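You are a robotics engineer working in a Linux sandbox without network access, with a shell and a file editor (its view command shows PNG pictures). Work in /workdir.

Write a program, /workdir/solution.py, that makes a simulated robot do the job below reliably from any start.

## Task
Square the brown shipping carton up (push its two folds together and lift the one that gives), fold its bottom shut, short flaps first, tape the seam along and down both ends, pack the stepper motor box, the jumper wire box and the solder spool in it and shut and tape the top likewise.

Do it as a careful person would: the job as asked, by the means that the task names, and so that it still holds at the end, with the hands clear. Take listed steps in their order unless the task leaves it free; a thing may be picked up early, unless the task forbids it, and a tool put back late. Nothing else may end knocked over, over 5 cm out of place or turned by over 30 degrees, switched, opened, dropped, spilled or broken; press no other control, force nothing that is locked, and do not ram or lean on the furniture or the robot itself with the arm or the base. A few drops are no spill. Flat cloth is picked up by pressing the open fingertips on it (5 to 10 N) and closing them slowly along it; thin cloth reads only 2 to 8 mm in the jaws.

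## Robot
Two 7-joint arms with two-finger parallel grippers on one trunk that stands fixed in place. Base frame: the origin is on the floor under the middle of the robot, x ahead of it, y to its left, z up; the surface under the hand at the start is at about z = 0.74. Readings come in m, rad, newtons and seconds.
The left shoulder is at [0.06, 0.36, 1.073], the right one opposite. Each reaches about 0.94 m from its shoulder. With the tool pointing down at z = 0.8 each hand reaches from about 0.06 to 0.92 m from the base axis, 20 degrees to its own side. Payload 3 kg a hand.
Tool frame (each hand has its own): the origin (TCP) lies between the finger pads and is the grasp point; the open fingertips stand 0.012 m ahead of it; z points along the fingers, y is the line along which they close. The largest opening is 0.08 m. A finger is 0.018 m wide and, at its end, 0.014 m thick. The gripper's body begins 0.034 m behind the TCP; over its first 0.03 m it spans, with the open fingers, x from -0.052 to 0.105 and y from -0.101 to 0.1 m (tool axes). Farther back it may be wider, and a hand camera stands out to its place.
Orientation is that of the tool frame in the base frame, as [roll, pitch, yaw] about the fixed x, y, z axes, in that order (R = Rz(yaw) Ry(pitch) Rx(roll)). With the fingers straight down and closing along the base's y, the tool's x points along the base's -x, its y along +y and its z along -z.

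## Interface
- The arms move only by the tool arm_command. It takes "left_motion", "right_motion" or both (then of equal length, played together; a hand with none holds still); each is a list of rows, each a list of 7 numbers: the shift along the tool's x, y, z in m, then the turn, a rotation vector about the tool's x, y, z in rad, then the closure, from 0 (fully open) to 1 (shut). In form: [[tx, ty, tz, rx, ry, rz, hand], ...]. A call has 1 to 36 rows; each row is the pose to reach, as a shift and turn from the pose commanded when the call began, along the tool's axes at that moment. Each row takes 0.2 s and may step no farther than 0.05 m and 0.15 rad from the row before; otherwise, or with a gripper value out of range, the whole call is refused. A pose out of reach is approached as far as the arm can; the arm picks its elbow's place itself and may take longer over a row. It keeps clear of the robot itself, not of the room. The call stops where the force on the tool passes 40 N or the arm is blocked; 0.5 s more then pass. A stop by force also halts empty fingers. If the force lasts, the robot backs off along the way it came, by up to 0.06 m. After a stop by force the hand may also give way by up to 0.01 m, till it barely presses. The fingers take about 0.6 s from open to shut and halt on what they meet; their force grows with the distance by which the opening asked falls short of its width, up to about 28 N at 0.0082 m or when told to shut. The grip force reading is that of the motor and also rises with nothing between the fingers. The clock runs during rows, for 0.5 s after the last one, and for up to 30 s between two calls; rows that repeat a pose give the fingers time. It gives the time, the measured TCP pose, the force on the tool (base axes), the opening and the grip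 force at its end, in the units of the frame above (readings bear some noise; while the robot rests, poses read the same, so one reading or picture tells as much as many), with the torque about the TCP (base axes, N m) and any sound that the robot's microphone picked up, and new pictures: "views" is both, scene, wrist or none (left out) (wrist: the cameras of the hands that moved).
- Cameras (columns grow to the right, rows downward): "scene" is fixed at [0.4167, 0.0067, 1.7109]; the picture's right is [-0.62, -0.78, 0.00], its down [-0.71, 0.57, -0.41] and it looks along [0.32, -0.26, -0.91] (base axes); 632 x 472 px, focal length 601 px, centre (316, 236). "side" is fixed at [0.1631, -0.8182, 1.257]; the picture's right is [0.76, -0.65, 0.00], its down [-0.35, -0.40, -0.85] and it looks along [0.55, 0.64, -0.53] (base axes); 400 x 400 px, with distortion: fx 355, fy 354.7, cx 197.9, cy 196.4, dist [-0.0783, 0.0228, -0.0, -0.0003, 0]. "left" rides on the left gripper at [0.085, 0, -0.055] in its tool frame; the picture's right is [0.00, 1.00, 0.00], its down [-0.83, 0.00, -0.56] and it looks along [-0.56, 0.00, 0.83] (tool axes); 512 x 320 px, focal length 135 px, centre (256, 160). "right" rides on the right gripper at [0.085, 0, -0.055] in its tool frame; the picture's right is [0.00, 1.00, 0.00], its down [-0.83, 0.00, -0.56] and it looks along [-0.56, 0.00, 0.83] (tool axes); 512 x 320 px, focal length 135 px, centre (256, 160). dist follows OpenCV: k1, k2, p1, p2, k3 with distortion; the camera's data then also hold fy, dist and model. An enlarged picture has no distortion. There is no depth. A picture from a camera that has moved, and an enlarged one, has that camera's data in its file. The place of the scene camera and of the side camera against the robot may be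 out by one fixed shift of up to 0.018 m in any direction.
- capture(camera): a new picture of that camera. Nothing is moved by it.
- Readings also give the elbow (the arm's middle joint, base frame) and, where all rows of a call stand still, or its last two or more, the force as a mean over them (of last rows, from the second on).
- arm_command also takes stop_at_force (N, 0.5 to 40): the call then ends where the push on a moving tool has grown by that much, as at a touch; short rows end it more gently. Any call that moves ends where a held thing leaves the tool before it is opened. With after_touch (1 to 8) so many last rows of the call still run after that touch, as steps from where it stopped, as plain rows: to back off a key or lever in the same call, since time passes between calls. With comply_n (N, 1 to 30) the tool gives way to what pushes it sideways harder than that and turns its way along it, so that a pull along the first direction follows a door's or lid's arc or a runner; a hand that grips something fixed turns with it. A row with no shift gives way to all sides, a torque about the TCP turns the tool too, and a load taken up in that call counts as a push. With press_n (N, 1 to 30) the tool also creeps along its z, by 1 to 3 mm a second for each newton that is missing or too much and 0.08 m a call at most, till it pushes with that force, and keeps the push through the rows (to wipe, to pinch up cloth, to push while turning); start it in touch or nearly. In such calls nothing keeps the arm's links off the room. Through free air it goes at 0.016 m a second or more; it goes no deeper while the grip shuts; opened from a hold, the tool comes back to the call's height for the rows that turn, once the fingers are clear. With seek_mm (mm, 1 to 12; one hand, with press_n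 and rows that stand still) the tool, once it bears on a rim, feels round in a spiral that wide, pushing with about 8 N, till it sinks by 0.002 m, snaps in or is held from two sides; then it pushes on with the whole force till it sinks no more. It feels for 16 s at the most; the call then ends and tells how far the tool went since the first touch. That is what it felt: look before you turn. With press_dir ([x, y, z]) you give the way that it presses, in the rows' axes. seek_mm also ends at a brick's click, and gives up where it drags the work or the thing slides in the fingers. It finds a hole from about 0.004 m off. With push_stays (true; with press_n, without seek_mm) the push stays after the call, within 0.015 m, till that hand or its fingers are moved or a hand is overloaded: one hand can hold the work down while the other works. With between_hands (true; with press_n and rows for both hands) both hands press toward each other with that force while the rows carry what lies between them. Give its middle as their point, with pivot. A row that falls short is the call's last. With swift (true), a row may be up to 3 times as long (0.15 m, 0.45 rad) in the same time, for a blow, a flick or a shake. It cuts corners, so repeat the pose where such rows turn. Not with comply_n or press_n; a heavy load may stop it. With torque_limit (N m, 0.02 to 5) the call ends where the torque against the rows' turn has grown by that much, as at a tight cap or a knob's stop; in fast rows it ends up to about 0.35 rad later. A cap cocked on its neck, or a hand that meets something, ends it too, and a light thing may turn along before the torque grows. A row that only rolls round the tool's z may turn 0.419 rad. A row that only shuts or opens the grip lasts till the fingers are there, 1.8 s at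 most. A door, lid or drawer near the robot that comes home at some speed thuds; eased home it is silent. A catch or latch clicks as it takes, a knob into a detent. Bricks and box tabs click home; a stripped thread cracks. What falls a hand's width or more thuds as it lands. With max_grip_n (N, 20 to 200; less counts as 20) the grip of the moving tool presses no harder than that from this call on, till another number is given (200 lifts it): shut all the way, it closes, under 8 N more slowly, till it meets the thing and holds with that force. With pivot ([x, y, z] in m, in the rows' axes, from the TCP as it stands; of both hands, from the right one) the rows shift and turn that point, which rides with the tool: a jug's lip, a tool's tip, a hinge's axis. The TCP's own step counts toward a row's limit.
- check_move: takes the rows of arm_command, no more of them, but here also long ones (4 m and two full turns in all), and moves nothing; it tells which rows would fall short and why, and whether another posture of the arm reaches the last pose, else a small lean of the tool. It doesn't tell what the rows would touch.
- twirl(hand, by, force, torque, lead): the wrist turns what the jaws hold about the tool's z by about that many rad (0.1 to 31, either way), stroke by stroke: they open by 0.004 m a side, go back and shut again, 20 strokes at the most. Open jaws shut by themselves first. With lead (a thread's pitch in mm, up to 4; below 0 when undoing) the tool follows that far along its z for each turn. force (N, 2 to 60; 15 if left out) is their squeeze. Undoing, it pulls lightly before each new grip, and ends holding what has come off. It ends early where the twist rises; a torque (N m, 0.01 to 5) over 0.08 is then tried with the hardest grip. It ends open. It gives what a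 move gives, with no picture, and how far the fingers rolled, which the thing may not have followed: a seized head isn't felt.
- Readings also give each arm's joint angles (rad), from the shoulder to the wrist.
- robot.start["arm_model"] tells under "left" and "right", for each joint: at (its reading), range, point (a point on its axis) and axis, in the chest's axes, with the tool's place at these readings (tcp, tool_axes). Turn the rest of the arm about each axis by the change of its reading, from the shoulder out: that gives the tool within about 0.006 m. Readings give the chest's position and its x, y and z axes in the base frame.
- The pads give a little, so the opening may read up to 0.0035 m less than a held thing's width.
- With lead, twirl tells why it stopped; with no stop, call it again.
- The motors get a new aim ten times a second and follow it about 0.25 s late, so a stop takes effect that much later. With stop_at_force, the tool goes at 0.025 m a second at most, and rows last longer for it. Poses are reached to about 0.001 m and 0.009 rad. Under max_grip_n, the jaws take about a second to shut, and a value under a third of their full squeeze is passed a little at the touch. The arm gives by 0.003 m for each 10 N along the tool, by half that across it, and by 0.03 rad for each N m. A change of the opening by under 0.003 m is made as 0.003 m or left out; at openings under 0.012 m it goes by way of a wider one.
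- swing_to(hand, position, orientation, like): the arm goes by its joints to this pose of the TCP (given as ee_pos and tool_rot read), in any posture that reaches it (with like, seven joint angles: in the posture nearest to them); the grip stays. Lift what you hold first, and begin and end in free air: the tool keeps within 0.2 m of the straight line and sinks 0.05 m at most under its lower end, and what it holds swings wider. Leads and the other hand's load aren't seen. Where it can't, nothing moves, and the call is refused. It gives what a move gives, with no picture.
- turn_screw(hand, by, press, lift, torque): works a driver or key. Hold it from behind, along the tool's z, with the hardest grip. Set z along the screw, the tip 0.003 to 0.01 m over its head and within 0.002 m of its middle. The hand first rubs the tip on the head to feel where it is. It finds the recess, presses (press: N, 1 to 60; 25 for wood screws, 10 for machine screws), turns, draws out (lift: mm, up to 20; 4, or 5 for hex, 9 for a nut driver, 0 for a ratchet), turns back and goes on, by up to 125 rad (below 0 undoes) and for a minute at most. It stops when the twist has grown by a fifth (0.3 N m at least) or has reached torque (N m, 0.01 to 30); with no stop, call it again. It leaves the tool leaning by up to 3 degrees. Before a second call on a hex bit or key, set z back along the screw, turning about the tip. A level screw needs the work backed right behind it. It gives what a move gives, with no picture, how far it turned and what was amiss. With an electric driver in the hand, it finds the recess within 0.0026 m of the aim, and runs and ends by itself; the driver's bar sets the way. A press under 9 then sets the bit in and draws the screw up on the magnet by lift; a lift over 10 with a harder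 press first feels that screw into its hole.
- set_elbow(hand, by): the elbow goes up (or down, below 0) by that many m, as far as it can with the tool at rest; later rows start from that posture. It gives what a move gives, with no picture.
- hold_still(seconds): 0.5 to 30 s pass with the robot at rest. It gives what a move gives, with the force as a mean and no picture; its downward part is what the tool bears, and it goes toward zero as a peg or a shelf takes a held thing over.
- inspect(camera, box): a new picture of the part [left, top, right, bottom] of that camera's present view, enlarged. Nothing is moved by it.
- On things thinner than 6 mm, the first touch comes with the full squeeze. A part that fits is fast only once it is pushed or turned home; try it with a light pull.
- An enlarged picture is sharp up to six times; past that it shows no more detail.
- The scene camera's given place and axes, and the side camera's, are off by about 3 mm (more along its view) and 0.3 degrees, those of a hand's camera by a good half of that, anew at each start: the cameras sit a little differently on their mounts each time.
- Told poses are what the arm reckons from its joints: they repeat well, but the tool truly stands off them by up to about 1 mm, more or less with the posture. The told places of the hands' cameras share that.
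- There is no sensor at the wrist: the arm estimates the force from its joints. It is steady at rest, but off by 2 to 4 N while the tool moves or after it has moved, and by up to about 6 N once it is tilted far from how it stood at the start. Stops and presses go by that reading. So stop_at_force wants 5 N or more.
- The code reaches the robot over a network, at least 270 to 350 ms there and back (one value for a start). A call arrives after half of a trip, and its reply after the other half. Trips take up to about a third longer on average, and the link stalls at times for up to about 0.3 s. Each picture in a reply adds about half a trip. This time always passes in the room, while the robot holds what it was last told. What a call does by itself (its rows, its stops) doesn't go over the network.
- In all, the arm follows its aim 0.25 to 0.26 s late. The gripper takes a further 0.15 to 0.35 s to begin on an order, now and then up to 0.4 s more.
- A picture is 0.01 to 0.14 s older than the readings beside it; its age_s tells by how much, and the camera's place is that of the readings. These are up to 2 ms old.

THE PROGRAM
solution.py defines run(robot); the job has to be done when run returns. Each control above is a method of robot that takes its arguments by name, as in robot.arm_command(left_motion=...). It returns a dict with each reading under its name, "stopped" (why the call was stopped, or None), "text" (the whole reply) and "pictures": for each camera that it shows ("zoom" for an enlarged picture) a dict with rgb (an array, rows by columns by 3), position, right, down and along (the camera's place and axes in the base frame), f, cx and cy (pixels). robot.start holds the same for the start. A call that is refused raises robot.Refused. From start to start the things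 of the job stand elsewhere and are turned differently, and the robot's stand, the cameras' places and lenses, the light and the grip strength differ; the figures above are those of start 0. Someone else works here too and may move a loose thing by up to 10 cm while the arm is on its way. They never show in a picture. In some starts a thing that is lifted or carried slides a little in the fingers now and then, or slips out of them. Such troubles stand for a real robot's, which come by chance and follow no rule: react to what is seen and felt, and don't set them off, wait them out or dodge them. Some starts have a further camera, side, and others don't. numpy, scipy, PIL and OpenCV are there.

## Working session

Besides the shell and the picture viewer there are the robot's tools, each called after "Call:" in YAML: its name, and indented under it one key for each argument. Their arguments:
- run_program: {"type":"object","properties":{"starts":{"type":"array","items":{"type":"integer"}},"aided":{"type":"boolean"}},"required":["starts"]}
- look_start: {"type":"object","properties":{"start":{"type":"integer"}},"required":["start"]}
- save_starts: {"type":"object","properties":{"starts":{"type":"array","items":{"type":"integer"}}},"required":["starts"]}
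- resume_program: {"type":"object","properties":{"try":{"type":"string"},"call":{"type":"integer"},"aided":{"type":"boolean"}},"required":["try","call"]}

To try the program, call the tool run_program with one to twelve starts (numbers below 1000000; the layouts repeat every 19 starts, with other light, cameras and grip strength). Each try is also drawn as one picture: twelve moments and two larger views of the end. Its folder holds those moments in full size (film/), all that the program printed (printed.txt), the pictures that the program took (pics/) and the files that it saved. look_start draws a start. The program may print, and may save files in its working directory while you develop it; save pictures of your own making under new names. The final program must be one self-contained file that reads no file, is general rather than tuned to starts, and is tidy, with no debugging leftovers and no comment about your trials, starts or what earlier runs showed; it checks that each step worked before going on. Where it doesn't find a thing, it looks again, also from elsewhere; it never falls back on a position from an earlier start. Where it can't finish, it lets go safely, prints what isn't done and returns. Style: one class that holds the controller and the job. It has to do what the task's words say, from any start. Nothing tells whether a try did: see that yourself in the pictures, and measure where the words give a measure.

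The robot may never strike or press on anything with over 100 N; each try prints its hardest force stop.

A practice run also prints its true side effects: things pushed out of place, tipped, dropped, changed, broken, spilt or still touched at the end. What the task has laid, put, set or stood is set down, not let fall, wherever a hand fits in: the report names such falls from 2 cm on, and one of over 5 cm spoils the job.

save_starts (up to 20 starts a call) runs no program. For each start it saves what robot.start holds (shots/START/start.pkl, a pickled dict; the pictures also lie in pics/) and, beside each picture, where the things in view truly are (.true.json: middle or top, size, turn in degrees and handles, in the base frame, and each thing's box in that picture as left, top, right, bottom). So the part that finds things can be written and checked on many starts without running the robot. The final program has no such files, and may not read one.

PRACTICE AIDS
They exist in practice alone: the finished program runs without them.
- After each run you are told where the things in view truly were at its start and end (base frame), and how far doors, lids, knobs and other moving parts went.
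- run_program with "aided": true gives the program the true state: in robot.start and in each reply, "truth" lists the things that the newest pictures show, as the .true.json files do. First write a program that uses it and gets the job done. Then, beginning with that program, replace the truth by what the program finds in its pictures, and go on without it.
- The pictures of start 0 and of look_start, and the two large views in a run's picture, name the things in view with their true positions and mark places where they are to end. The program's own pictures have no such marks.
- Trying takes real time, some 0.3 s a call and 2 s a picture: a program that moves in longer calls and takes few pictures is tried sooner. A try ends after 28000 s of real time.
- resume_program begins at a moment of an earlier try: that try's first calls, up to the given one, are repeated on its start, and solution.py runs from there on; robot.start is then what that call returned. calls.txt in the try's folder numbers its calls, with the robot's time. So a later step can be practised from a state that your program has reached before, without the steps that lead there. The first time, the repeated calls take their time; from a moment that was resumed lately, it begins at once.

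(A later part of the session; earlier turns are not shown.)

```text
truly, at the end (base frame, m): brown shipping carton middle [0.549, 0.033, 0.792], turned 22.0 degrees; stepper motor box middle [0.594, -0.061, 0.797], turned 22.0 degrees; brown shipping carton inside top [0.578, -0.038, 0.748], turned 22.0 degrees; jumper wire box middle [0.58, -0.028, 0.758], turned 23.0 degrees; solder spool middle [0.571, -0.006, 0.788], turned -136.0 degrees; brown shipping carton front top flap middle [0.564, -0.002, 0.843], turned to 90.4 degrees (shut 90.0, open 0.0); brown shipping carton left top flap middle [0.513, -0.063, 0.837], turned to 93.3 degrees (shut 90.0, open 0.0); brown shipping carton back top flap middle [0.599, -0.071, 0.843], turned to 90.4 degrees (shut 90.0, open 0.0); brown shipping carton left wall middle [0.478, -0.08, 0.792], turned to 87.4 degrees (shut 90.0, open 0.0); purple resistor block middle [0.662, 0.368, 0.765], turned -90.0 degrees; brown shipping carton back wall middle [0.614, -0.106, 0.792], turned to 92.6 degrees (shut 90.0, open 0.0); brown shipping carton right top flap middle [0.65, -0.01, 0.835], turned to 96.2 degrees (shut 90.0, open 0.0); transistor block middle [0.662, 0.42, 0.766], turned -90.0 degrees; brown shipping carton left bottom flap middle [0.513, -0.063, 0.745], turned to 89.7 degrees (shut 90.0, open 0.0); blue resistor block middle [0.732, 0.368, 0.765], turned -90.0 degrees; brown shipping carton front bottom flap middle [0.564, -0.002, 0.742], turned to 90.0 degrees (shut 90.0, open 0.0)
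truly, parts that move: brown shipping carton back bottom flap turns from 90 (shut) to 0 (open) degrees: 0 at the start, 0 to 90.5 on the way, 90 at the end; brown shipping carton right bottom flap turns from 90 (shut) to 0 (open) degrees: -0 at the start, -0 to 166.3 on the way, 94.3 at the end; brown shipping carton back wall turns from 90 (shut) to 0 (open) degrees: 178 at the start, 49 to 178 on the way, 92.6 at the end; brown shipping carton front bottom flap turns from 90 (shut) to 0 (open) degrees: 0 at the start, 0 to 90.5 on the way, 90 at the end; brown shipping carton back top flap turns from 90 (shut) to 0 (open) degrees: 0 at the start, -109.8 to 90.5 on the way, 90.4 at the end; brown shipping carton left bottom flap turns from 90 (shut) to 0 (open) degrees: 0 at the start, -0.3 to 153 on the way, 89.7 at the end; brown shipping carton left wall turns from 90 (shut) to 0 (open) degrees: 2 at the start, 2 to 131 on the way, 87.4 at the end; brown shipping carton front top flap turns from 90 (shut) to 0 (open) degrees: 0 at the start, -109.6 to 90.4 on the way, 90.4 at the end

start 1008: the program ran to its end; ended at 856 s after 494 calls; force stops 1, the hardest at 40 N; side effects: none; picture: runs/110_start1008/film.png
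truly, at the start (base frame, m): stepper motor box middle [0.751, -0.094, 0.764], turned 139.0 degrees; brown shipping carton inside top [0.529, -0.103, 0.818], turned 160.0 degrees; jumper wire box middle [0.696, 0.023, 0.755], turned 73.0 degrees; solder spool middle [0.505, 0.133, 0.755], turned -120.0 degrees; brown shipping carton left top flap middle [0.518, -0.237, 0.748], turned to 0.0 degrees (shut 90.0, open 0.0); brown shipping carton front top flap middle [0.484, -0.229, 0.742], turned to 0.0 degrees (shut 90.0, open 0.0); brown shipping carton left wall middle [0.547, -0.157, 0.748], turned to 2.0 degrees (shut 90.0, open 0.0); blue resistor block middle [0.682, 0.468, 0.765], turned -90.0 degrees; purple resistor block middle [0.612, 0.468, 0.765], turned -90.0 degrees; brown shipping carton back top flap middle [0.343, -0.179, 0.751], turned to 0.0 degrees (shut 90.0, open 0.0); brown shipping carton left bottom flap middle [0.575, -0.077, 0.748], turned to 0.0 degrees (shut 90.0, open 0.0); brown shipping carton front bottom flap middle [0.543, -0.062, 0.742], turned to 0.0 degrees (shut 90.0, open 0.0); brown shipping carton back wall middle [0.372, -0.095, 0.751], turned to 178.0 degrees (shut 90.0, open 0.0); capacitor block middle [0.682, 0.52, 0.766], turned -90.0 degrees; transistor block middle [0.612, 0.52, 0.766], turned -90.0 degrees; brown shipping carton back bottom flap middle [0.402, -0.011, 0.751], turned to 0.0 degrees (shut 90.0, open 0.0)
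truly, at the end (base frame, m): brown shipping carton middle [0.549, 0.034, 0.792], turned 22.0 degrees; stepper motor box middle [0.594, -0.06, 0.797], turned -157.0 degrees; brown shipping carton inside top [0.577, -0.038, 0.748], turned 22.0 degrees; jumper wire box middle [0.58, -0.027, 0.758], turned -158.0 degrees; solder spool middle [0.571, -0.002, 0.788], turned -113.0 degrees; brown shipping carton front top flap middle [0.563, -0.002, 0.843], turned to 90.4 degrees (shut 90.0, open 0.0); brown shipping carton left top flap middle [0.511, -0.062, 0.837], turned to 93.3 degrees (shut 90.0, open 0.0); brown shipping carton back top flap middle [0.597, -0.071, 0.843], turned to 90.4 degrees (shut 90.0, open 0.0); brown shipping carton left wall middle [0.476, -0.078, 0.792], turned to 87.4 degrees (shut 90.0, open 0.0); brown shipping carton back wall middle [0.611, -0.107, 0.792], turned to 92.6 degrees (shut 90.0, open 0.0); brown shipping carton right top flap middle [0.649, -0.011, 0.835], turned to 96.6 degrees (shut 90.0, open 0.0); purple resistor block middle [0.612, 0.468, 0.765], turned -90.0 degrees; brown shipping carton left bottom flap middle [0.511, -0.062, 0.748], turned to 94.0 degrees (shut 90.0, open 0.0); brown shipping carton front bottom flap middle [0.563, -0.002, 0.742], turned to 90.0 degrees (shut 90.0, open 0.0); transistor block middle [0.612, 0.52, 0.766], turned -90.0 degrees; brown shipping carton right wall middle [0.684, 0.005, 0.792], turned to 87.4 degrees (shut 90.0, open 0.0)
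truly, parts that move: brown shipping carton left top flap turns from 90 (shut) to 0 (open) degrees: 0 at the start, 0 to 156.8 on the way, 93.3 at the end; brown shipping carton front top flap turns from 90 (shut) to 0 (open) degrees: 0 at the start, -110.1 to 90.4 on the way, 90.4 at the end; brown shipping carton left wall turns from 90 (shut) to 0 (open) degrees: 2 at the start, 2 to 130.3 on the way, 87.4 at the end; brown shipping carton back top flap turns from 90 (shut) to 0 (open) degrees: 0 at the start, -109.2 to 90.5 on the way, 90.4 at the end; brown shipping carton left bottom flap turns from 90 (shut) to 0 (open) degrees: 0 at the start, -0.2 to 163.4 on the way, 94 at the end; brown shipping carton front bottom flap turns from 90 (shut) to 0 (open) degrees: 0 at the start, -0.2 to 90.5 on the way, 90 at the end; brown shipping carton back wall turns from 90 (shut) to 0 (open) degrees: 178 at the start, 49.7 to 178 on the way, 92.6 at the end; brown shipping carton back bottom flap turns from 90 (shut) to 0 (open) degrees: 0 at the start, -0.2 to 90.3 on the way, 90 at the end
Starting over, since a move was cut short (stopped in row 5 (left hand): the force on the tool passed its limit at 40 N (the readings are from after the stop); the commanded pose is now the measured one).

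start 1009: the program ran to its end; ended at 794 s after 454 calls; force stops 0; side effects: none; picture: runs/110_start1009/film.png
truly, at the start (base frame, m): brown shipping carton middle [0.562, -0.084, 0.742], turned -93.0 degrees; stepper motor box middle [0.848, -0.01, 0.764], turned 120.0 degrees; brown shipping carton inside top [0.518, -0.081, 0.818], turned -93.0 degrees; jumper wire box middle [0.636, 0.107, 0.755], turned 81.0 degrees; solder spool middle [0.813, 0.094, 0.755], turned 71.0 degrees; brown shipping carton back bottom flap middle [0.465, -0.228, 0.751], turned to 0.0 degrees (shut 90.0, open 0.0); brown shipping carton right bottom flap middle [0.467, -0.264, 0.744], turned to -0.0 degrees (shut 90.0, open 0.0); brown shipping carton back wall middle [0.553, -0.234, 0.751], turned to 178.0 degrees (shut 90.0, open 0.0); purple resistor block middle [0.712, 0.418, 0.765], turned -90.0 degrees; brown shipping carton back top flap middle [0.642, -0.239, 0.751], turned to 0.0 degrees (shut 90.0, open 0.0); transistor block middle [0.712, 0.47, 0.766], turned -90.0 degrees; blue resistor block middle [0.782, 0.418, 0.765], turned -90.0 degrees; brown shipping carton front bottom flap middle [0.473, -0.079, 0.742], turned to 0.0 degrees (shut 90.0, open 0.0); brown shipping carton left bottom flap middle [0.479, -0.044, 0.748], turned to 0.0 degrees (shut 90.0, open 0.0); block holder middle [0.747, 0.47, 0.748], turned -90.0 degrees; capacitor block middle [0.782, 0.47, 0.766], turned -90.0 degrees
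truly, at the end (base frame, m): brown shipping carton middle [0.551, 0.03, 0.792], turned 21.0 degrees; stepper motor box middle [0.592, -0.067, 0.797], turned -158.0 degrees; brown shipping carton inside top [0.579, -0.041, 0.748], turned 21.0 degrees; jumper wire box middle [0.579, -0.035, 0.758], turned 21.0 degrees; solder spool middle [0.57, -0.013, 0.788], turned -174.0 degrees; brown shipping carton left top flap middle [0.513, -0.066, 0.836], turned to 94.9 degrees (shut 90.0, open 0.0); brown shipping carton front top flap middle [0.565, -0.005, 0.843], turned to 90.4 degrees (shut 90.0, open 0.0); brown shipping carton back top flap middle [0.599, -0.075, 0.843], turned to 90.4 degrees (shut 90.0, open 0.0); brown shipping carton left wall middle [0.478, -0.081, 0.792], turned to 87.5 degrees (shut 90.0, open 0.0); brown shipping carton back wall middle [0.613, -0.111, 0.792], turned to 92.5 degrees (shut 90.0, open 0.0); brown shipping carton right top flap middle [0.651, -0.015, 0.836], turned to 94.8 degrees (shut 90.0, open 0.0); brown shipping carton left bottom flap middle [0.513, -0.065, 0.745], turned to 89.7 degrees (shut 90.0, open 0.0); brown shipping carton front bottom flap middle [0.565, -0.005, 0.742], turned to 90.0 degrees (shut 90.0, open 0.0); purple resistor block middle [0.712, 0.418, 0.765], turned -90.0 degrees; brown shipping carton right wall middle [0.686, 0.0, 0.792], turned to 87.5 degrees (shut 90.0, open 0.0); brown shipping carton back bottom flap middle [0.599, -0.075, 0.742], turned to 90.0 degrees (shut 90.0, open 0.0)
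truly, parts that move: brown shipping carton back bottom flap turns from 90 (shut) to 0 (open) degrees: 0 at the start, 0 to 90.3 on the way, 90 at the end; brown shipping carton right bottom flap turns from 90 (shut) to 0 (open) degrees: -0 at the start, -0 to 163.1 on the way, 94 at the end; brown shipping carton back wall turns from 90 (shut) to 0 (open) degrees: 178 at the start, 48.6 to 178 on the way, 92.5 at the end; brown shipping carton back top flap turns from 90 (shut) to 0 (open) degrees: 0 at the start, -110.2 to 90.4 on the way, 90.4 at the end; brown shipping carton front bottom flap turns from 90 (shut) to 0 (open) degrees: 0 at the start, 0 to 90.4 on the way, 90 at the end; brown shipping carton left bottom flap turns from 90 (shut) to 0 (open) degrees: 0 at the start, 0 to 152.8 on the way, 89.7 at the end; brown shipping carton left wall turns from 90 (shut) to 0 (open) degrees: 2 at the start, 2 to 131.4 on the way, 87.5 at the end; brown shipping carton front top flap turns from 90 (shut) to 0 (open) degrees: 0 at the start, -110 to 90.4 on the way, 90.4 at the end
```

```bash
cd /workdir; ls runs | tail -15; ls runs/110_start1005; cat runs/110_start1005/printed.txt | tail -30; tail -60 runs/110_start1005/calls.txt | cut -c1-220
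```

```text
105_start99
106_start115
107_start33
108_start33
109_start115
110_start1000
110_start1001
110_start1002
110_start1003
110_start1004
110_start1005
110_start1006
110_start1007
110_start1008
110_start1009
calls.txt
film
film.png
pics
printed.txt
solution.py
Starting over, since a move was cut short (stopped in row 5 (right hand): the held thing left the tool; the commanded pose is now the measured one).
Starting over, since the thing has been moved.
Starting over, since the thing has been moved.
Starting over, since the thing has been moved.
Starting over, since the thing has been moved.
Starting over, since the thing has been moved.
Starting over, since the thing has been moved.
Starting over, since the thing has been moved.
Starting over, since the thing has been moved.
Starting over, since the thing has been moved.
Starting over, since the thing has been moved.
Starting over, since the thing has been moved.
Starting over, since the thing has been moved.
Stopped, since it failed again and again. Not done: tape the bottom; turn it upright; open the top's long flaps; pack the jumper wire box; pack the solder spool; pack the stepper motor box; fold the top's short flaps; fold the top's long flaps; tape the top
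442 653.5 s swing_to
443 653.8 s inspect
444 654.4 s inspect
445 656.4 s arm_command
446 656.8 s capture
447 658.0 s capture
448 659.5 s inspect
449 660.1 s inspect
450 660.9 s inspect
451 661.5 s inspect
452 663.7 s arm_command
453 664.1 s capture
454 665.4 s capture
455 666.3 s inspect
456 666.9 s inspect
457 670.2 s arm_command
458 670.6 s inspect
459 673.0 s arm_command
460 674.5 s arm_command
461 676.1 s swing_to
462 676.6 s inspect
463 677.2 s inspect
464 679.3 s arm_command
465 679.7 s capture
466 680.9 s capture
467 682.4 s inspect
468 683.0 s inspect
469 683.7 s inspect
470 684.3 s inspect
471 687.3 s arm_command
472 687.7 s capture
473 689.1 s capture
474 690.0 s inspect
475 690.6 s inspect
476 694.7 s arm_command
477 695.1 s inspect
478 697.5 s arm_command
479 699.8 s arm_command
480 701.5 s swing_to
481 701.8 s inspect
482 702.4 s inspect
483 704.7 s arm_command
484 705.2 s capture
485 706.4 s capture
486 708.0 s inspect
487 708.6 s inspect
488 709.4 s inspect
489 710.0 s inspect
490 712.3 s arm_command
491 712.6 s capture
492 714.0 s capture
493 714.9 s inspect
494 715.5 s inspect
495 716.3 s inspect
496 716.9 s inspect
497 721.0 s arm_command
498 721.3 s inspect
499 723.7 s arm_command
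500 725.3 s arm_command
501 727.2 s swing_to
```

View /workdir/runs/110_start1005/film.png

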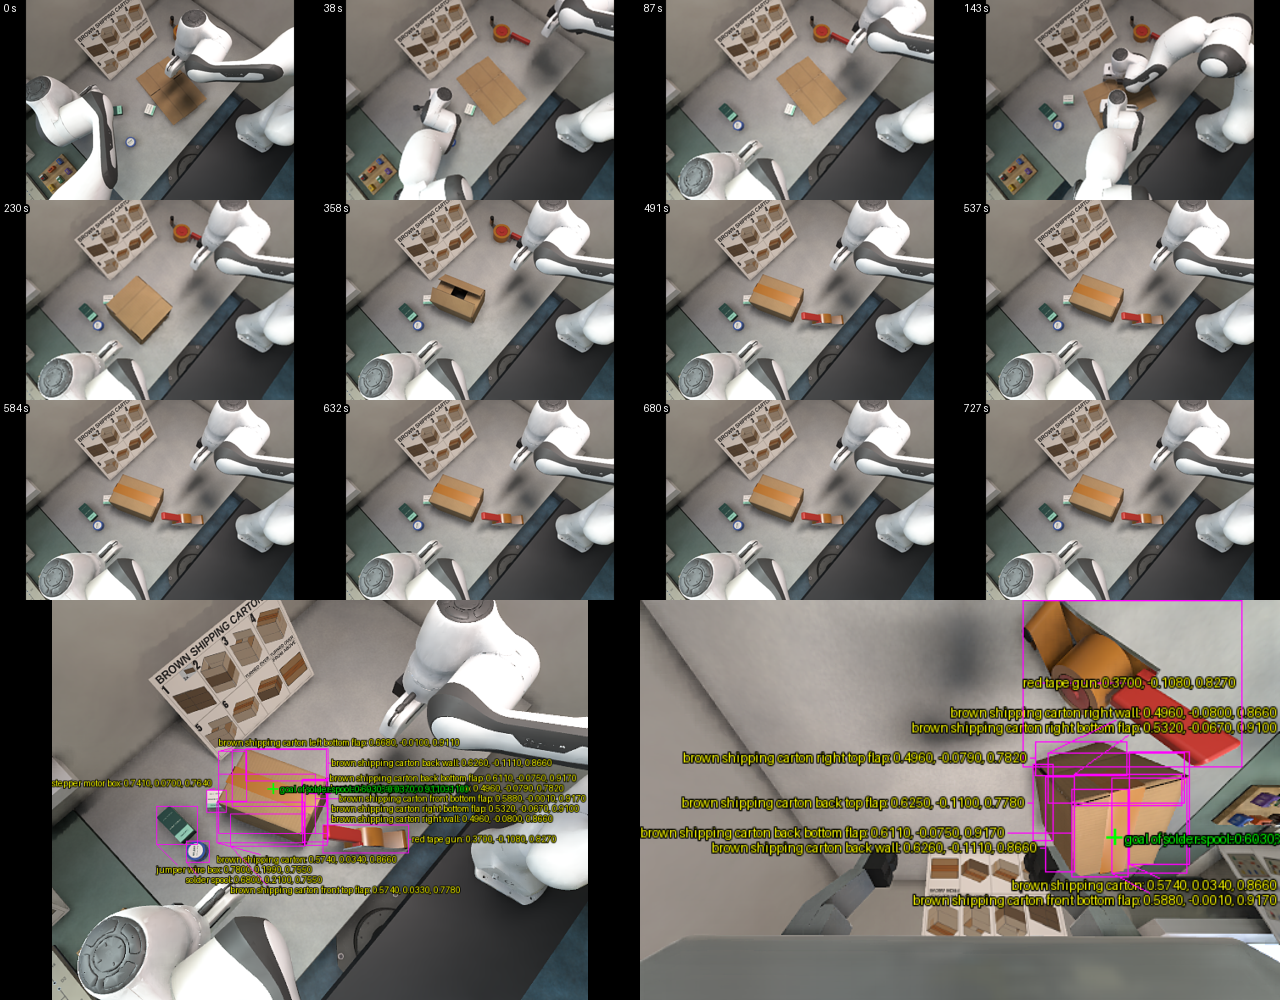

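```bash
cd /workdir; wc -l src/*; cat src/0_head.py; cat src/3_vision.py
```

```text
  219 src/0_head.py
  155 src/1_sight.py
  148 src/2_control.py
  179 src/3_vision.py
  348 src/4_steps.py
  193 src/5_items.py
  202 src/6_job.py
    4 src/7_run.txt
 1448 total
"""Square up a flat shipping carton, tape its bottom, pack three things in it and tape its top."""
from contextlib import suppress
from functools import cache, partial
from itertools import permutations, product

import cv2
import numpy as np
from scipy.optimize import minimize
from scipy.spatial.transform import Rotation

X, Y, Z = np.eye(3)
TABLE = 0.74
SIDES = {'left': 1, 'right': -1}
CAMERAS = ('scene', *SIDES)

# The carton, measured between the middles of its walls (m).
LENGTH, WIDTH, HEIGHT, FLAP, CARD = 0.223, 0.153, 0.101, 0.075, 0.003
FLAT_LENGTH, FLAT_WIDTH = 0.37, 0.25
RIM_BOTTOM_UP, RIM_UPRIGHT = TABLE + 0.177, TABLE + 0.103      # height of the long flaps' creases
SPREAD = -55.0                                                  # their angle when they have been bent outwards

# The tape gun lying on its plate: origin in the middle of its roll, x towards the roller.
GUN_GRIP, GUN_ROLLER, ROLLER_RADIUS = np.array([-0.075, -0.029, 0.0]), np.array([0.111, -0.0595, 0.0]), 0.012
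GUN_LEAN = -17.0                                                # of the hand, so that the handle's tail bears against it
GUN_RESTS = [(0, 0, 0.029), (90, 6, 0.06), (180, 0, 0.029),     # turn about the handle, pitch, height
             (270, -25, 0.054), (270, 0, 0.054), (270, 23, 0.054)]
CLEARING, GUN_YAW = np.array([0.6, -0.47, TABLE]), 5.0          # where there is room to turn the gun
GUN_WAY = np.array([0.55, -0.41, 0.97])                         # where it is hung upright, the wrist clear of the room's wall
TAIL = 0.045                                                    # the roller's way on an end wall, which stops short of its middle

# The things to pack: size along the jaws, between them and upwards; the turn that leaves them alike.
JUMPER, SPOOL, STEPPER = 'jumper wire box', 'solder spool', 'stepper motor box'
GUN, FLAT, ON_END = 'tape gun', 'flat carton', 'carton on its end'
SIZES = {JUMPER: (0.105, 0.048, 0.030), SPOOL: (0.054, 0.054, 0.030), STEPPER: (0.050, 0.056, 0.048)}
SYMMETRY = {JUMPER: 180, SPOOL: 15, STEPPER: 90}
SURE = {JUMPER: 0.7, SPOOL: 0.45, STEPPER: 0.68, GUN: 0.6}      # the likeness from which a thing counts as seen
# They are stacked in the carton's middle, the only part that a hand can reach down into:
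# place across the carton, height of what they stand on, lean of the hand.
STACK = {JUMPER: (0.008, 0.0035, 25), SPOOL: (0.034, 0.0335, 27), STEPPER: (-0.027, 0.0335, 4)}
GRIP_DEPTH, CARRY_HEIGHT, LEANS = 0.006, TABLE + 0.245, (25, 15, 0, 35)
PARKING = {JUMPER: (0.78, 0.2), SPOOL: (0.68, 0.205), STEPPER: (0.74, 0.06)}

# The hand, and where both arms work well together.
TIP, FINGER_WIDTH, FINGER_THICKNESS, OPENING = 0.012, 0.018, 0.014, 0.08
HAND = np.array([(0, side * y, z, radius) for side in (1, -1) for y, z, radius in (     # as balls, in its own axes
    (0.047, 0.004, 0.01), (0.053, -0.016, 0.013), (0.088, -0.048, 0.015),
    (0.075, -0.062, 0.029), (0.045, -0.062, 0.029), (0.015, -0.062, 0.029))]
    + [(-0.038, 0, -0.06, 0.016), (0.087, 0.02, -0.055, 0.022), (0.087, -0.02, -0.055, 0.022)]
    + [(0, 0, z, 0.05) for z in (-0.12, -0.16, -0.2, -0.24)])
SHOULDER, UPPER_ARM, FOREARM, FOREARM_BULGE = np.array([0.06, 0.36, 1.073]), 0.326, 0.393, 0.075
WRIST, WRIST_OFFSET = 0.207, 0.088
STIFFNESS = 2700.0                                              # N per m that the arm gives
TURNING_PLACE, FLAT_PLACE = np.array([0.55, -0.15, TABLE]), np.array([0.555, -0.085, TABLE])
STATION, STATION_YAW = np.array([0.58, -0.04, TABLE]), 22.0
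TAPING_PLACE = STATION + X * 0.015                              # the right elbow bends no further
OPEN_CARTON = [(STATION, STATION_YAW, size) for size in ((0.23, 0.16, 0.177), (0.23, 0.28, 0.15))]      # body, spread flaps
BENCH = np.array([0.68, -0.31, TABLE]), 0, (0.72, 1.28, 0.1)    # where things are sought
BACKDROP_X, BACKDROP_Y = 0.8, 0.15                              # the instruction card leans beyond this corner
HOME = {'left': np.array([0.45, 0.25, 1.08]), 'right': np.array([0.45, -0.33, 1.08])}
LOOKOUTS = {'left': [(0.45, 0.25, 1.08), (0.62, 0.1, 1.1), (0.33, 0.36, 1.12)],
            'right': [(0.45, -0.33, 1.08), (0.5, -0.56, 1.05), (0.33, -0.42, 1.12)]}
POSTURE = {'left': [-0.1, -0.45, -0.1, 2.5, 0.0, 1.1, -0.2], 'right': [0.0, -0.5, 0.05, 2.5, 0.0, 1.1, 0.05]}


def unit(vector):
    return vector / np.linalg.norm(vector, axis=-1, keepdims=True)


def rot(axis, degrees):
    return cv2.Rodrigues(unit(axis) * np.radians(degrees))[0]


def sin(degrees):
    return np.sin(np.radians(degrees))


def cos(degrees):
    return np.cos(np.radians(degrees))


def wrap(degrees, period=360.0):
    """The same angle, within half a period of zero."""
    return (degrees + period / 2) % period - period / 2


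def frame(z, x):
    """The tool's axes with the fingers along z and the camera towards x."""
    z = unit(z)
    x = unit(x - z * np.dot(x, z))
    return np.column_stack([x, np.cross(z, x), z])


def down(yaw, lean=0.0):
    """Fingers down; at yaw 0 the camera is on the robot's side. A lean raises the camera."""
    return rot(Z, yaw) @ frame(-Z, -X) @ rot(Y, lean)


def touching(point, normal, axes, closure):
    """Where the TCP is when the foremost fingertip corner touches a face at this point."""
    half = OPENING * (1 - closure) / 2 + FINGER_THICKNESS
    x, y = -(axes.T @ normal)[:2]
    corner = [FINGER_WIDTH / 2 * np.clip(x / 0.1, -1, 1), half * np.clip(y / 0.1, -1, 1), TIP]
    return point - axes @ corner


def hand_yaw(hand, yaw):
    """The same yaw, counted within the range over which this wrist turns."""
    middle = -70 * SIDES[hand]
    return middle + wrap(yaw - middle)


def distance(points, box):
    """From points to a box that stands on the table: (place, yaw, (length, width, height))."""
    place, yaw, size = box
    outside = abs((points - place) @ rot(Z, yaw)) - np.array(size) * [0.5, 0.5, 1]
    return np.linalg.norm(np.maximum(outside, 0), axis=-1) + np.minimum(outside.max(axis=-1), 0)


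def outline(name, places, yaw):
    """Points on the footprint of a thing at each of these places."""
    points = np.array(list(product((-0.5, 0, 0.5), (-0.5, 0, 0.5), [0]))) * SIZES[name]
    return places[..., None, :] + (points if name == SPOOL else points @ rot(Z, -yaw))


def grip_height(name):
    return Z * (SIZES[name][2] - GRIP_DEPTH)


def hand_clearance(tcp, axes, boxes, shut=False):
    hand = HAND[HAND[:, 2] < -0.03] if shut else HAND
    balls = np.asarray(tcp)[..., None, :] + hand[:, :3] @ axes.T
    return np.min([distance(balls, box) - hand[:, 3] for box in boxes], axis=(0, -1))


def arm_in(hand, tcp, axes):
    """How far an arm with its elbow up is from being stretched, and points inside its forearm, which bulges on the inner side."""
    shoulder = elbow = SHOULDER * [1, SIDES[hand], 1]
    flange, raised, spans = tcp - axes[:, 2] * WRIST, Z + Y * SIDES[hand] * 0.3, []
    for _ in range(3):
        inward = unit((elbow - flange) @ axes[:, :2] @ axes[:, :2].T)
        wrist = flange + inward * WRIST_OFFSET
        way, span = unit(wrist - shoulder), np.linalg.norm(wrist - shoulder, axis=-1, keepdims=True)
        along = np.minimum((span ** 2 + UPPER_ARM ** 2 - FOREARM ** 2) / (2 * span), UPPER_ARM)
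        elbow = shoulder + way * along + unit(raised - way * (way @ raised)[..., None]) * np.sqrt(UPPER_ARM ** 2 - along ** 2)
        spans.append(span[..., 0])
    bulge = np.cross(inward, axes[:, 2]) * SIDES[hand] * FOREARM_BULGE
    forearm = [wrist + (elbow - wrist) * part + aside for part in (0, 0.2) for aside in (0, bulge)]
    return UPPER_ARM + FOREARM - spans[0], np.array(forearm)


def ease(hand, tcp, yaw, lean, boxes, caution=1.0, shut=False):
    """How much room and reach an arm has to spare in a pose, up to a comfortable amount; negative if none."""
    axes = down(yaw, lean)
    slack, forearm = arm_in(hand, tcp, axes)
    forearm = np.min([distance(forearm, box) for box in boxes], axis=(0, 1))
    balls = tcp[..., None, :] + HAND[:, :3] @ axes.T
    depth = np.where(balls[..., 1] - HAND[:, 3] < BACKDROP_Y, balls[..., 0] + HAND[:, 3] - (balls[..., 2] - TABLE) / 2, 0)
    free_to = np.maximum(BACKDROP_X, np.where(tcp[..., 1] < BACKDROP_Y + 0.02, tcp[..., 0] + 0.045, 0))
    winding = np.full_like(free_to, min((150 - abs(wrap(yaw + 70 * SIDES[hand]))) / 1000, 0.025))
    return np.minimum.reduce([slack - 0.008, forearm - 0.057, winding,
                              2 * hand_clearance(tcp, axes, boxes, shut) - 0.004, (free_to - depth.max(axis=-1)) * caution])


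def best_press(point, shift, boxes):
    """The (hand, yaw, lean) with which a point is best drawn along, or None. A stretched arm presses unevenly."""
    poses = []
    for (hand, side), yaw, lean in product(SIDES.items(), range(-195, 61, 15), (-30, -15, 0, 20, 35, 45)):
        axes = down(yaw * side, lean)
        tcps = point + Z * TIP + [0 * Z, shift, axes @ Z * -0.09]
        room, slack = ease(hand, tcps, yaw * side, lean, boxes, 0.1, True).min(), arm_in(hand, tcps, axes)[0].min()
        if room > -0.012:
            poses.append((room + min(slack, 0.06) / 3 - abs(lean) / 1e4 + side * 0.003, (hand, yaw * side, lean)))
    return max(poses)[1] if poses else None


@cache
def spots_to_pack_from(name, yaw):
    """The places beside the open carton where the left hand can take a thing up at this yaw."""
    places = block(np.arange(0.55, 0.865, 0.01), np.arange(-0.1, 0.215, 0.01), [TABLE])
    places = places[(places[:, 0] < BACKDROP_X - 0.025) | (places[:, 1] > BACKDROP_Y + 0.03)]
    return places[ease('left', places + grip_height(name), yaw, STACK[name][2], OPEN_CARTON) > 0.004]


def flat_path(centre, angle):
    """The flat carton's poses on its way into place: drawn clear, turned, then pushed in."""
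    turn = wrap(90 - angle)
    if abs(turn) < 8 and np.linalg.norm(centre - FLAT_PLACE) < 0.03:
        return [(centre, angle), (FLAT_PLACE, angle + turn)]
    turned = [(TURNING_PLACE, angle + np.clip(turn, -80, 80) * part) for part in np.linspace(0, 1, 13)]
    return ([(place, angle) for place in np.linspace(centre, TURNING_PLACE, 4)[:-1]] + turned
            + [(FLAT_PLACE, angle + turn)] * int(abs(turn) <= 80))


def gun_grip(place, yaw):
    return place + rot(Z, yaw) @ GUN_GRIP + Z * GUN_RESTS[0][2]


def gun_pose(top, yaw, along, height, tilt, wind=0.0, aside=0.0, shorter=0.0):
    """The hand's pose that brings the hanging gun's roller to a point, given from the middle of the carton's top.

    The hand is wound on about its grip, so that the jaws press the roller on a wall like a spring.
    """
    held = rot(Z, yaw) @ np.column_stack([-Z, X, -Y]) @ rot(Z, tilt)
    roller = top + rot(Z, yaw) @ np.array([along, aside, height])
    return roller + held @ (GUN_GRIP - GUN_ROLLER + X * shorter), held @ rot(Z, wind) @ down(0, GUN_LEAN)


def ready_for_tape(centre, yaw, rim):
    """Whether the carton stands so that the gun reaches both its ends."""
    top = centre + Z * (rim - TABLE)
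    far, near = (arm_in('right', *gun_pose(top, yaw, *pose))[0] for pose in ((0.148, 0.03, 16), (-0.129, 0, 72)))
    return abs(yaw - STATION_YAW) < 6 and np.linalg.norm(centre - TAPING_PLACE) < 0.035 and far > 0.03 and near < 0.538


def paced(speed, *pairs):
    """Waypoints of both hands, to be reached at this speed."""
    return [[(*pose, None, None)[:3] + (speed,) for pose in pair] for pair in pairs]



    # ------------------------------------------------------------------ looking

    def learn_cameras(self):
        """Notes each camera's colour cast and how it sits on its hand."""
        for name in CAMERAS:
            picture = self.call('capture', camera=name)['pictures'][name]
            self.cameras[name] = {key: picture[key] for key in ('position', 'right', 'down', 'along', 'f', 'cx', 'cy')}
            self.cameras[name].update(shift=np.zeros(3), cast=colour_cast(picture), size=picture['rgb'].shape[1::-1],
                                      pose=self.pose(name) if name in SIDES else None)

    def camera(self, name):
        camera = self.cameras[name]
        if name not in SIDES:
            return dict(camera, position=camera['position'] + camera['shift'])
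        (then, first), (now, axes) = camera['pose'], self.pose(name)
        turn = axes @ first.T
        return dict(camera, position=now + turn @ (camera['position'] - then),
                    **{key: turn @ camera[key] for key in ('right', 'down', 'along')})

    def robot_parts(self, camera):
        """The parts of the robot that can hide things from this camera."""
        parts = []
        for hand, side in SIDES.items():
            (tcp, axes), half = self.pose(hand), self.gap(hand) / 2
            tool = [np.r_[block((-0.011, 0.011), (way * (half - 0.001), way * (half + 0.016)), [0.013]),
                          block((-0.014, 0.014), (way * (half - 0.001), way * (half + 0.03)), [-0.036])] for way in (1, -1)]
            tool.append(block((-0.05, 0.026), (-0.104, 0.104), (-0.1, -0.034)))
            if hand != camera:
                tool += [block((0.03, 0.108), (-0.045, 0.045), (-0.08, -0.03)),
                         block((-0.055, 0.055), (-0.055, 0.055), (-0.3, -0.1))]
                joints = tcp - axes[:, 2] * WRIST, self.reading[hand + '_elbow'], SHOULDER * [1, side, 1]
                bulks = [block(*[(-size, size)] * 3) + joint for size, joint in zip((0.07, 0.07, 0.065), joints)]
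                bulks.append(block((-0.12, 0.12), (-0.12, 0.12), (-0.05, 0.05)) + joints[0] + unit(joints[1] - joints[0]) * 0.09)
                parts += [np.vstack([bulks[0], bulks[1], bulks[3]]), np.vstack(bulks[1:3])]
            parts += [tcp + part @ axes.T for part in tool]
        eye = self.camera(camera)
        return [part for part in parts if ((part - eye['position']) @ eye['along']).max() > 0.03]

    def view(self, name, screens=(), around=None):
        """A new picture with its colour maps, blank where the robot or the screens hide things; enlarged round given points."""
        camera = self.camera(name)
        if around is None:
            picture, middle = self.call('capture', camera=name)['pictures'][name], STATION
        else:
            pixels, middle = np.clip(project(camera, around), 0, camera['size']), around.mean(axis=0)
            box = np.r_[pixels.min(axis=0), pixels.max(axis=0)].astype(int)
            if min(box[2:] - box[:2]) < 12:
                return None
            picture = self.call('inspect', camera=name, box=box.tolist())['pictures']['zoom']
        picture = dict(picture, position=picture['position'] + camera['shift'])
        scale = np.clip((middle - camera['position']) @ camera['along'], 0.08, None) / picture['f']
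        free = 1 - silhouette(picture, [*self.robot_parts(name), *screens])
        maps = {colour: values * free for colour, values in colour_maps(picture, camera['cast'], scale).items()}
        return dict(picture, scale=scale, free=free, **maps)

    def measure(self, model, guesses, steps, cameras, screens=()):
        """Fits a model that is near one of the guesses to enlarged pictures. Gives its parameters and their likeness."""
        guesses = np.atleast_2d(guesses)
        points = np.vstack([part for guess in guesses for _, parts in model(*guess) for part in parts])
        around = np.vstack([points + corner for corner in block((-0.04, 0.04), (-0.04, 0.04), [0])])
        views = self.views = [view for view in (self.view(name, screens, around) for name in cameras) if view]
        found = max((fit(views, model, guess, steps) for guess in guesses), key=lambda found: match(views, model(*found)))
        return found, likeness(views, model(*found))

    def search(self, model, rests, steps, camera, screens, within=BENCH):
        """Seeks a model all over a box's floor in one camera's picture. Gives its parameters and their likeness."""
        view = self.view(camera, screens)
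        colour, parts = model(*STATION[:2], 0, *rests[0])[0]
        area = cv2.countNonZero(silhouette(view, parts))
        _, _, stats, centres = cv2.connectedComponentsWithStats(np.uint8(view[colour] > 0))
        best = (None, 0)
        for centre, rest in product(centres[1:][(stats[1:, 4] > area / 8) & (stats[1:, 4] < area * 8)], rests):
            guesses = []
            for yaw in range(0, 360, 20):
                anchor = np.vstack(model(0, 0, yaw, *rest)[0][1]).mean(axis=0)
                guesses.append((*(back_project(view, centre + 0.5, anchor[2]) - anchor)[:2], yaw, *rest))
            guess = max(guesses, key=lambda guess: match([view], model(*guess)))
            if distance(np.r_[guess[:2], TABLE], within) < 0:
                found = fit([view], model, guess, steps)
                best = max(best, (found, likeness([view], model(*found))), key=lambda result: result[1])
        return best

    def locate(self, what, model, near, rests, steps, cameras, screens=()):
        """A model's parameters: x, y, yaw and the rest, for which there may be several guesses.

        They are measured near the given (place, yaw), else sought all over the table and from other places too.
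        """
        def measured(*guesses):
            self.found, sure = self.measure(model, guesses, steps, cameras, screens)
            if what in STACK:                                   # the hand's camera is enough where the other one is dazzled
                sure = max(sure, likeness(self.views[-1:], model(*self.found)) - 0.1)
            return sure > enough

        self.sought, self.screens, enough = model, screens, SURE.get(what, 0.8)
        if near and measured(*((*near[0][:2], near[1], *rest) for rest in rests)):
            return self.found
        hands, results = [name for name in cameras if name in SIDES], []
        for places in zip(*(LOOKOUTS[hand] for hand in hands)):
            self.go_home(*hands)
            self.move(**{hand: (np.array(place),) for hand, place in zip(hands, places)})
            results += [self.search(model, rests, steps, camera, screens) for camera in ('scene', *hands)]
            for rough, sure in sorted(results, key=lambda result: -result[1]):
                if sure > enough - 0.1 and measured(rough):
                    return self.found
        raise LookupError(f'the {what} is not to be seen')

    def find(self, name, cameras, near=None, screens=()):
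        """The (place, yaw) of a thing that lies on the table."""
        x, y, yaw = self.locate(name, partial(placed, LOOKS[name]), near, [()], first_steps(name), cameras, screens)
        return np.array([x, y, TABLE]), yaw

    def find_items(self, names, cameras, screens=()):
        """Looks for the things to pack. A pose that is known already is kept if the pictures bear it out."""
        for name in names:
            known = self.items.get(name)
            place, yaw = self.find(name, cameras, known, screens)
            if not known or np.linalg.norm(place - known[0]) > 0.007 or abs(yaw - known[1]) > 5:
                self.items[name] = place, yaw

    def find_gun(self, cameras, screens=()):
        """Measures the tape gun. Gives its place, its yaw and its turn about the handle."""
        x, y, yaw, turn, *_ = self.locate(GUN, resting_gun, self.gun, GUN_RESTS, (0.006, 0.006, 8, 0, 0, 0), cameras, screens)
        self.gun = np.array([x, y, TABLE]), GUN_YAW + wrap(yaw - GUN_YAW)
        return *self.gun, turn

    def find_flat(self, near=None):
        """The flat carton's centre and the way from its raised fold to the other, told by the slots between its flaps."""
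        def slot(angle):
            points = block(np.arange(0.02, 0.05, 0.001), np.r_[-0.115:-0.06:0.005, 0.065:0.12:0.005], [0.008])
            depth = 0
            for view in self.views:
                pixels = np.float32(project(view, centre + points @ rot(Z, -angle)) - 0.5).reshape(30, -1, 2)
                in_sight = cv2.remap(view['free'], pixels, None, cv2.INTER_NEAREST).all(axis=0)
                if in_sight.sum() > 4:
                    profile = np.median(cv2.remap(tints(view)[..., 2], pixels, None, cv2.INTER_LINEAR)[:, in_sight], axis=1)
                    depth += min(np.median(profile[:6]), np.median(profile[-6:])) - profile.min()
            return depth

        centre, yaw = self.find(FLAT, tuple(SIDES), near)
        return centre, 90 + wrap(max((yaw, yaw + 180), key=slot) - 90)

    def align_scene_camera(self, centre, angle):
        """Corrects the scene camera's place by the flat carton, as the hands' cameras have measured it."""
        found, sure = self.measure(partial(placed, LOOKS[FLAT]), (*centre[:2], angle), first_steps(FLAT), ['scene'])
        shift = self.cameras['scene']['shift'] + np.r_[centre[:2] - found[:2], 0]
        if sure > 0.65 and np.linalg.norm(shift) < 0.03:
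            self.cameras['scene']['shift'] = shift

    def find_lying(self):
        """Measures the carton on its side. Gives the middle of that side, its angle and that of the short walls."""
        x, y, angle, wall = self.lying = self.locate('carton', lying_carton, (self.lying, self.lying[2]), [self.lying[3:]],
                                                     (0.01, 0.01, 4, 10), CAMERAS)
        if abs(wrap(angle - 90)) > 90:
            angle, wall = angle + 180, 180 - wall
        return np.array([x, y, TABLE]), 90 + wrap(angle - 90), wall

    def find_standing(self, rim, *flaps):
        """Measures the standing carton, whose flaps should be at one of these (short, long) angles.

        Gives its centre, its yaw, its skew and the two angles.
        """
        x, y, yaw, *angles = self.locate('carton', partial(standing_carton, rim), self.carton, [(0, *angles) for angles in flaps],
                                         (0.008, 0.008, 4, 4, 15, 15), CAMERAS)
        self.carton = np.array([x, y, TABLE]), self.carton[1] + wrap(yaw - self.carton[1], 180)
        return *self.carton, *angles

    def expect(self, name, place, yaw):
        self.sought, self.found, self.screens = partial(placed, HUES.get(name, LOOKS[name])), np.r_[place[:2], yaw], ()

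    def confirm(self, cameras=CAMERAS, tolerance=0.01):
        """Makes sure, just before touching it, that the thing found last is still there. Gives how far off it looks."""
        steps = np.r_[0.006, 0.006, np.zeros(len(self.found) - 2)]
        found, _ = self.measure(self.sought, self.found, steps, cameras, self.screens)
        there, here = (max(likeness(self.views, [layer]) for layer in self.sought(*pose)) for pose in (self.found, found))
        offset = np.r_[found[:2] - self.found[:2], 0]
        if here < 0.5 or np.linalg.norm(offset) > tolerance and here > there + 0.03:
            raise RuntimeError('the thing has been moved')
        return offset
```

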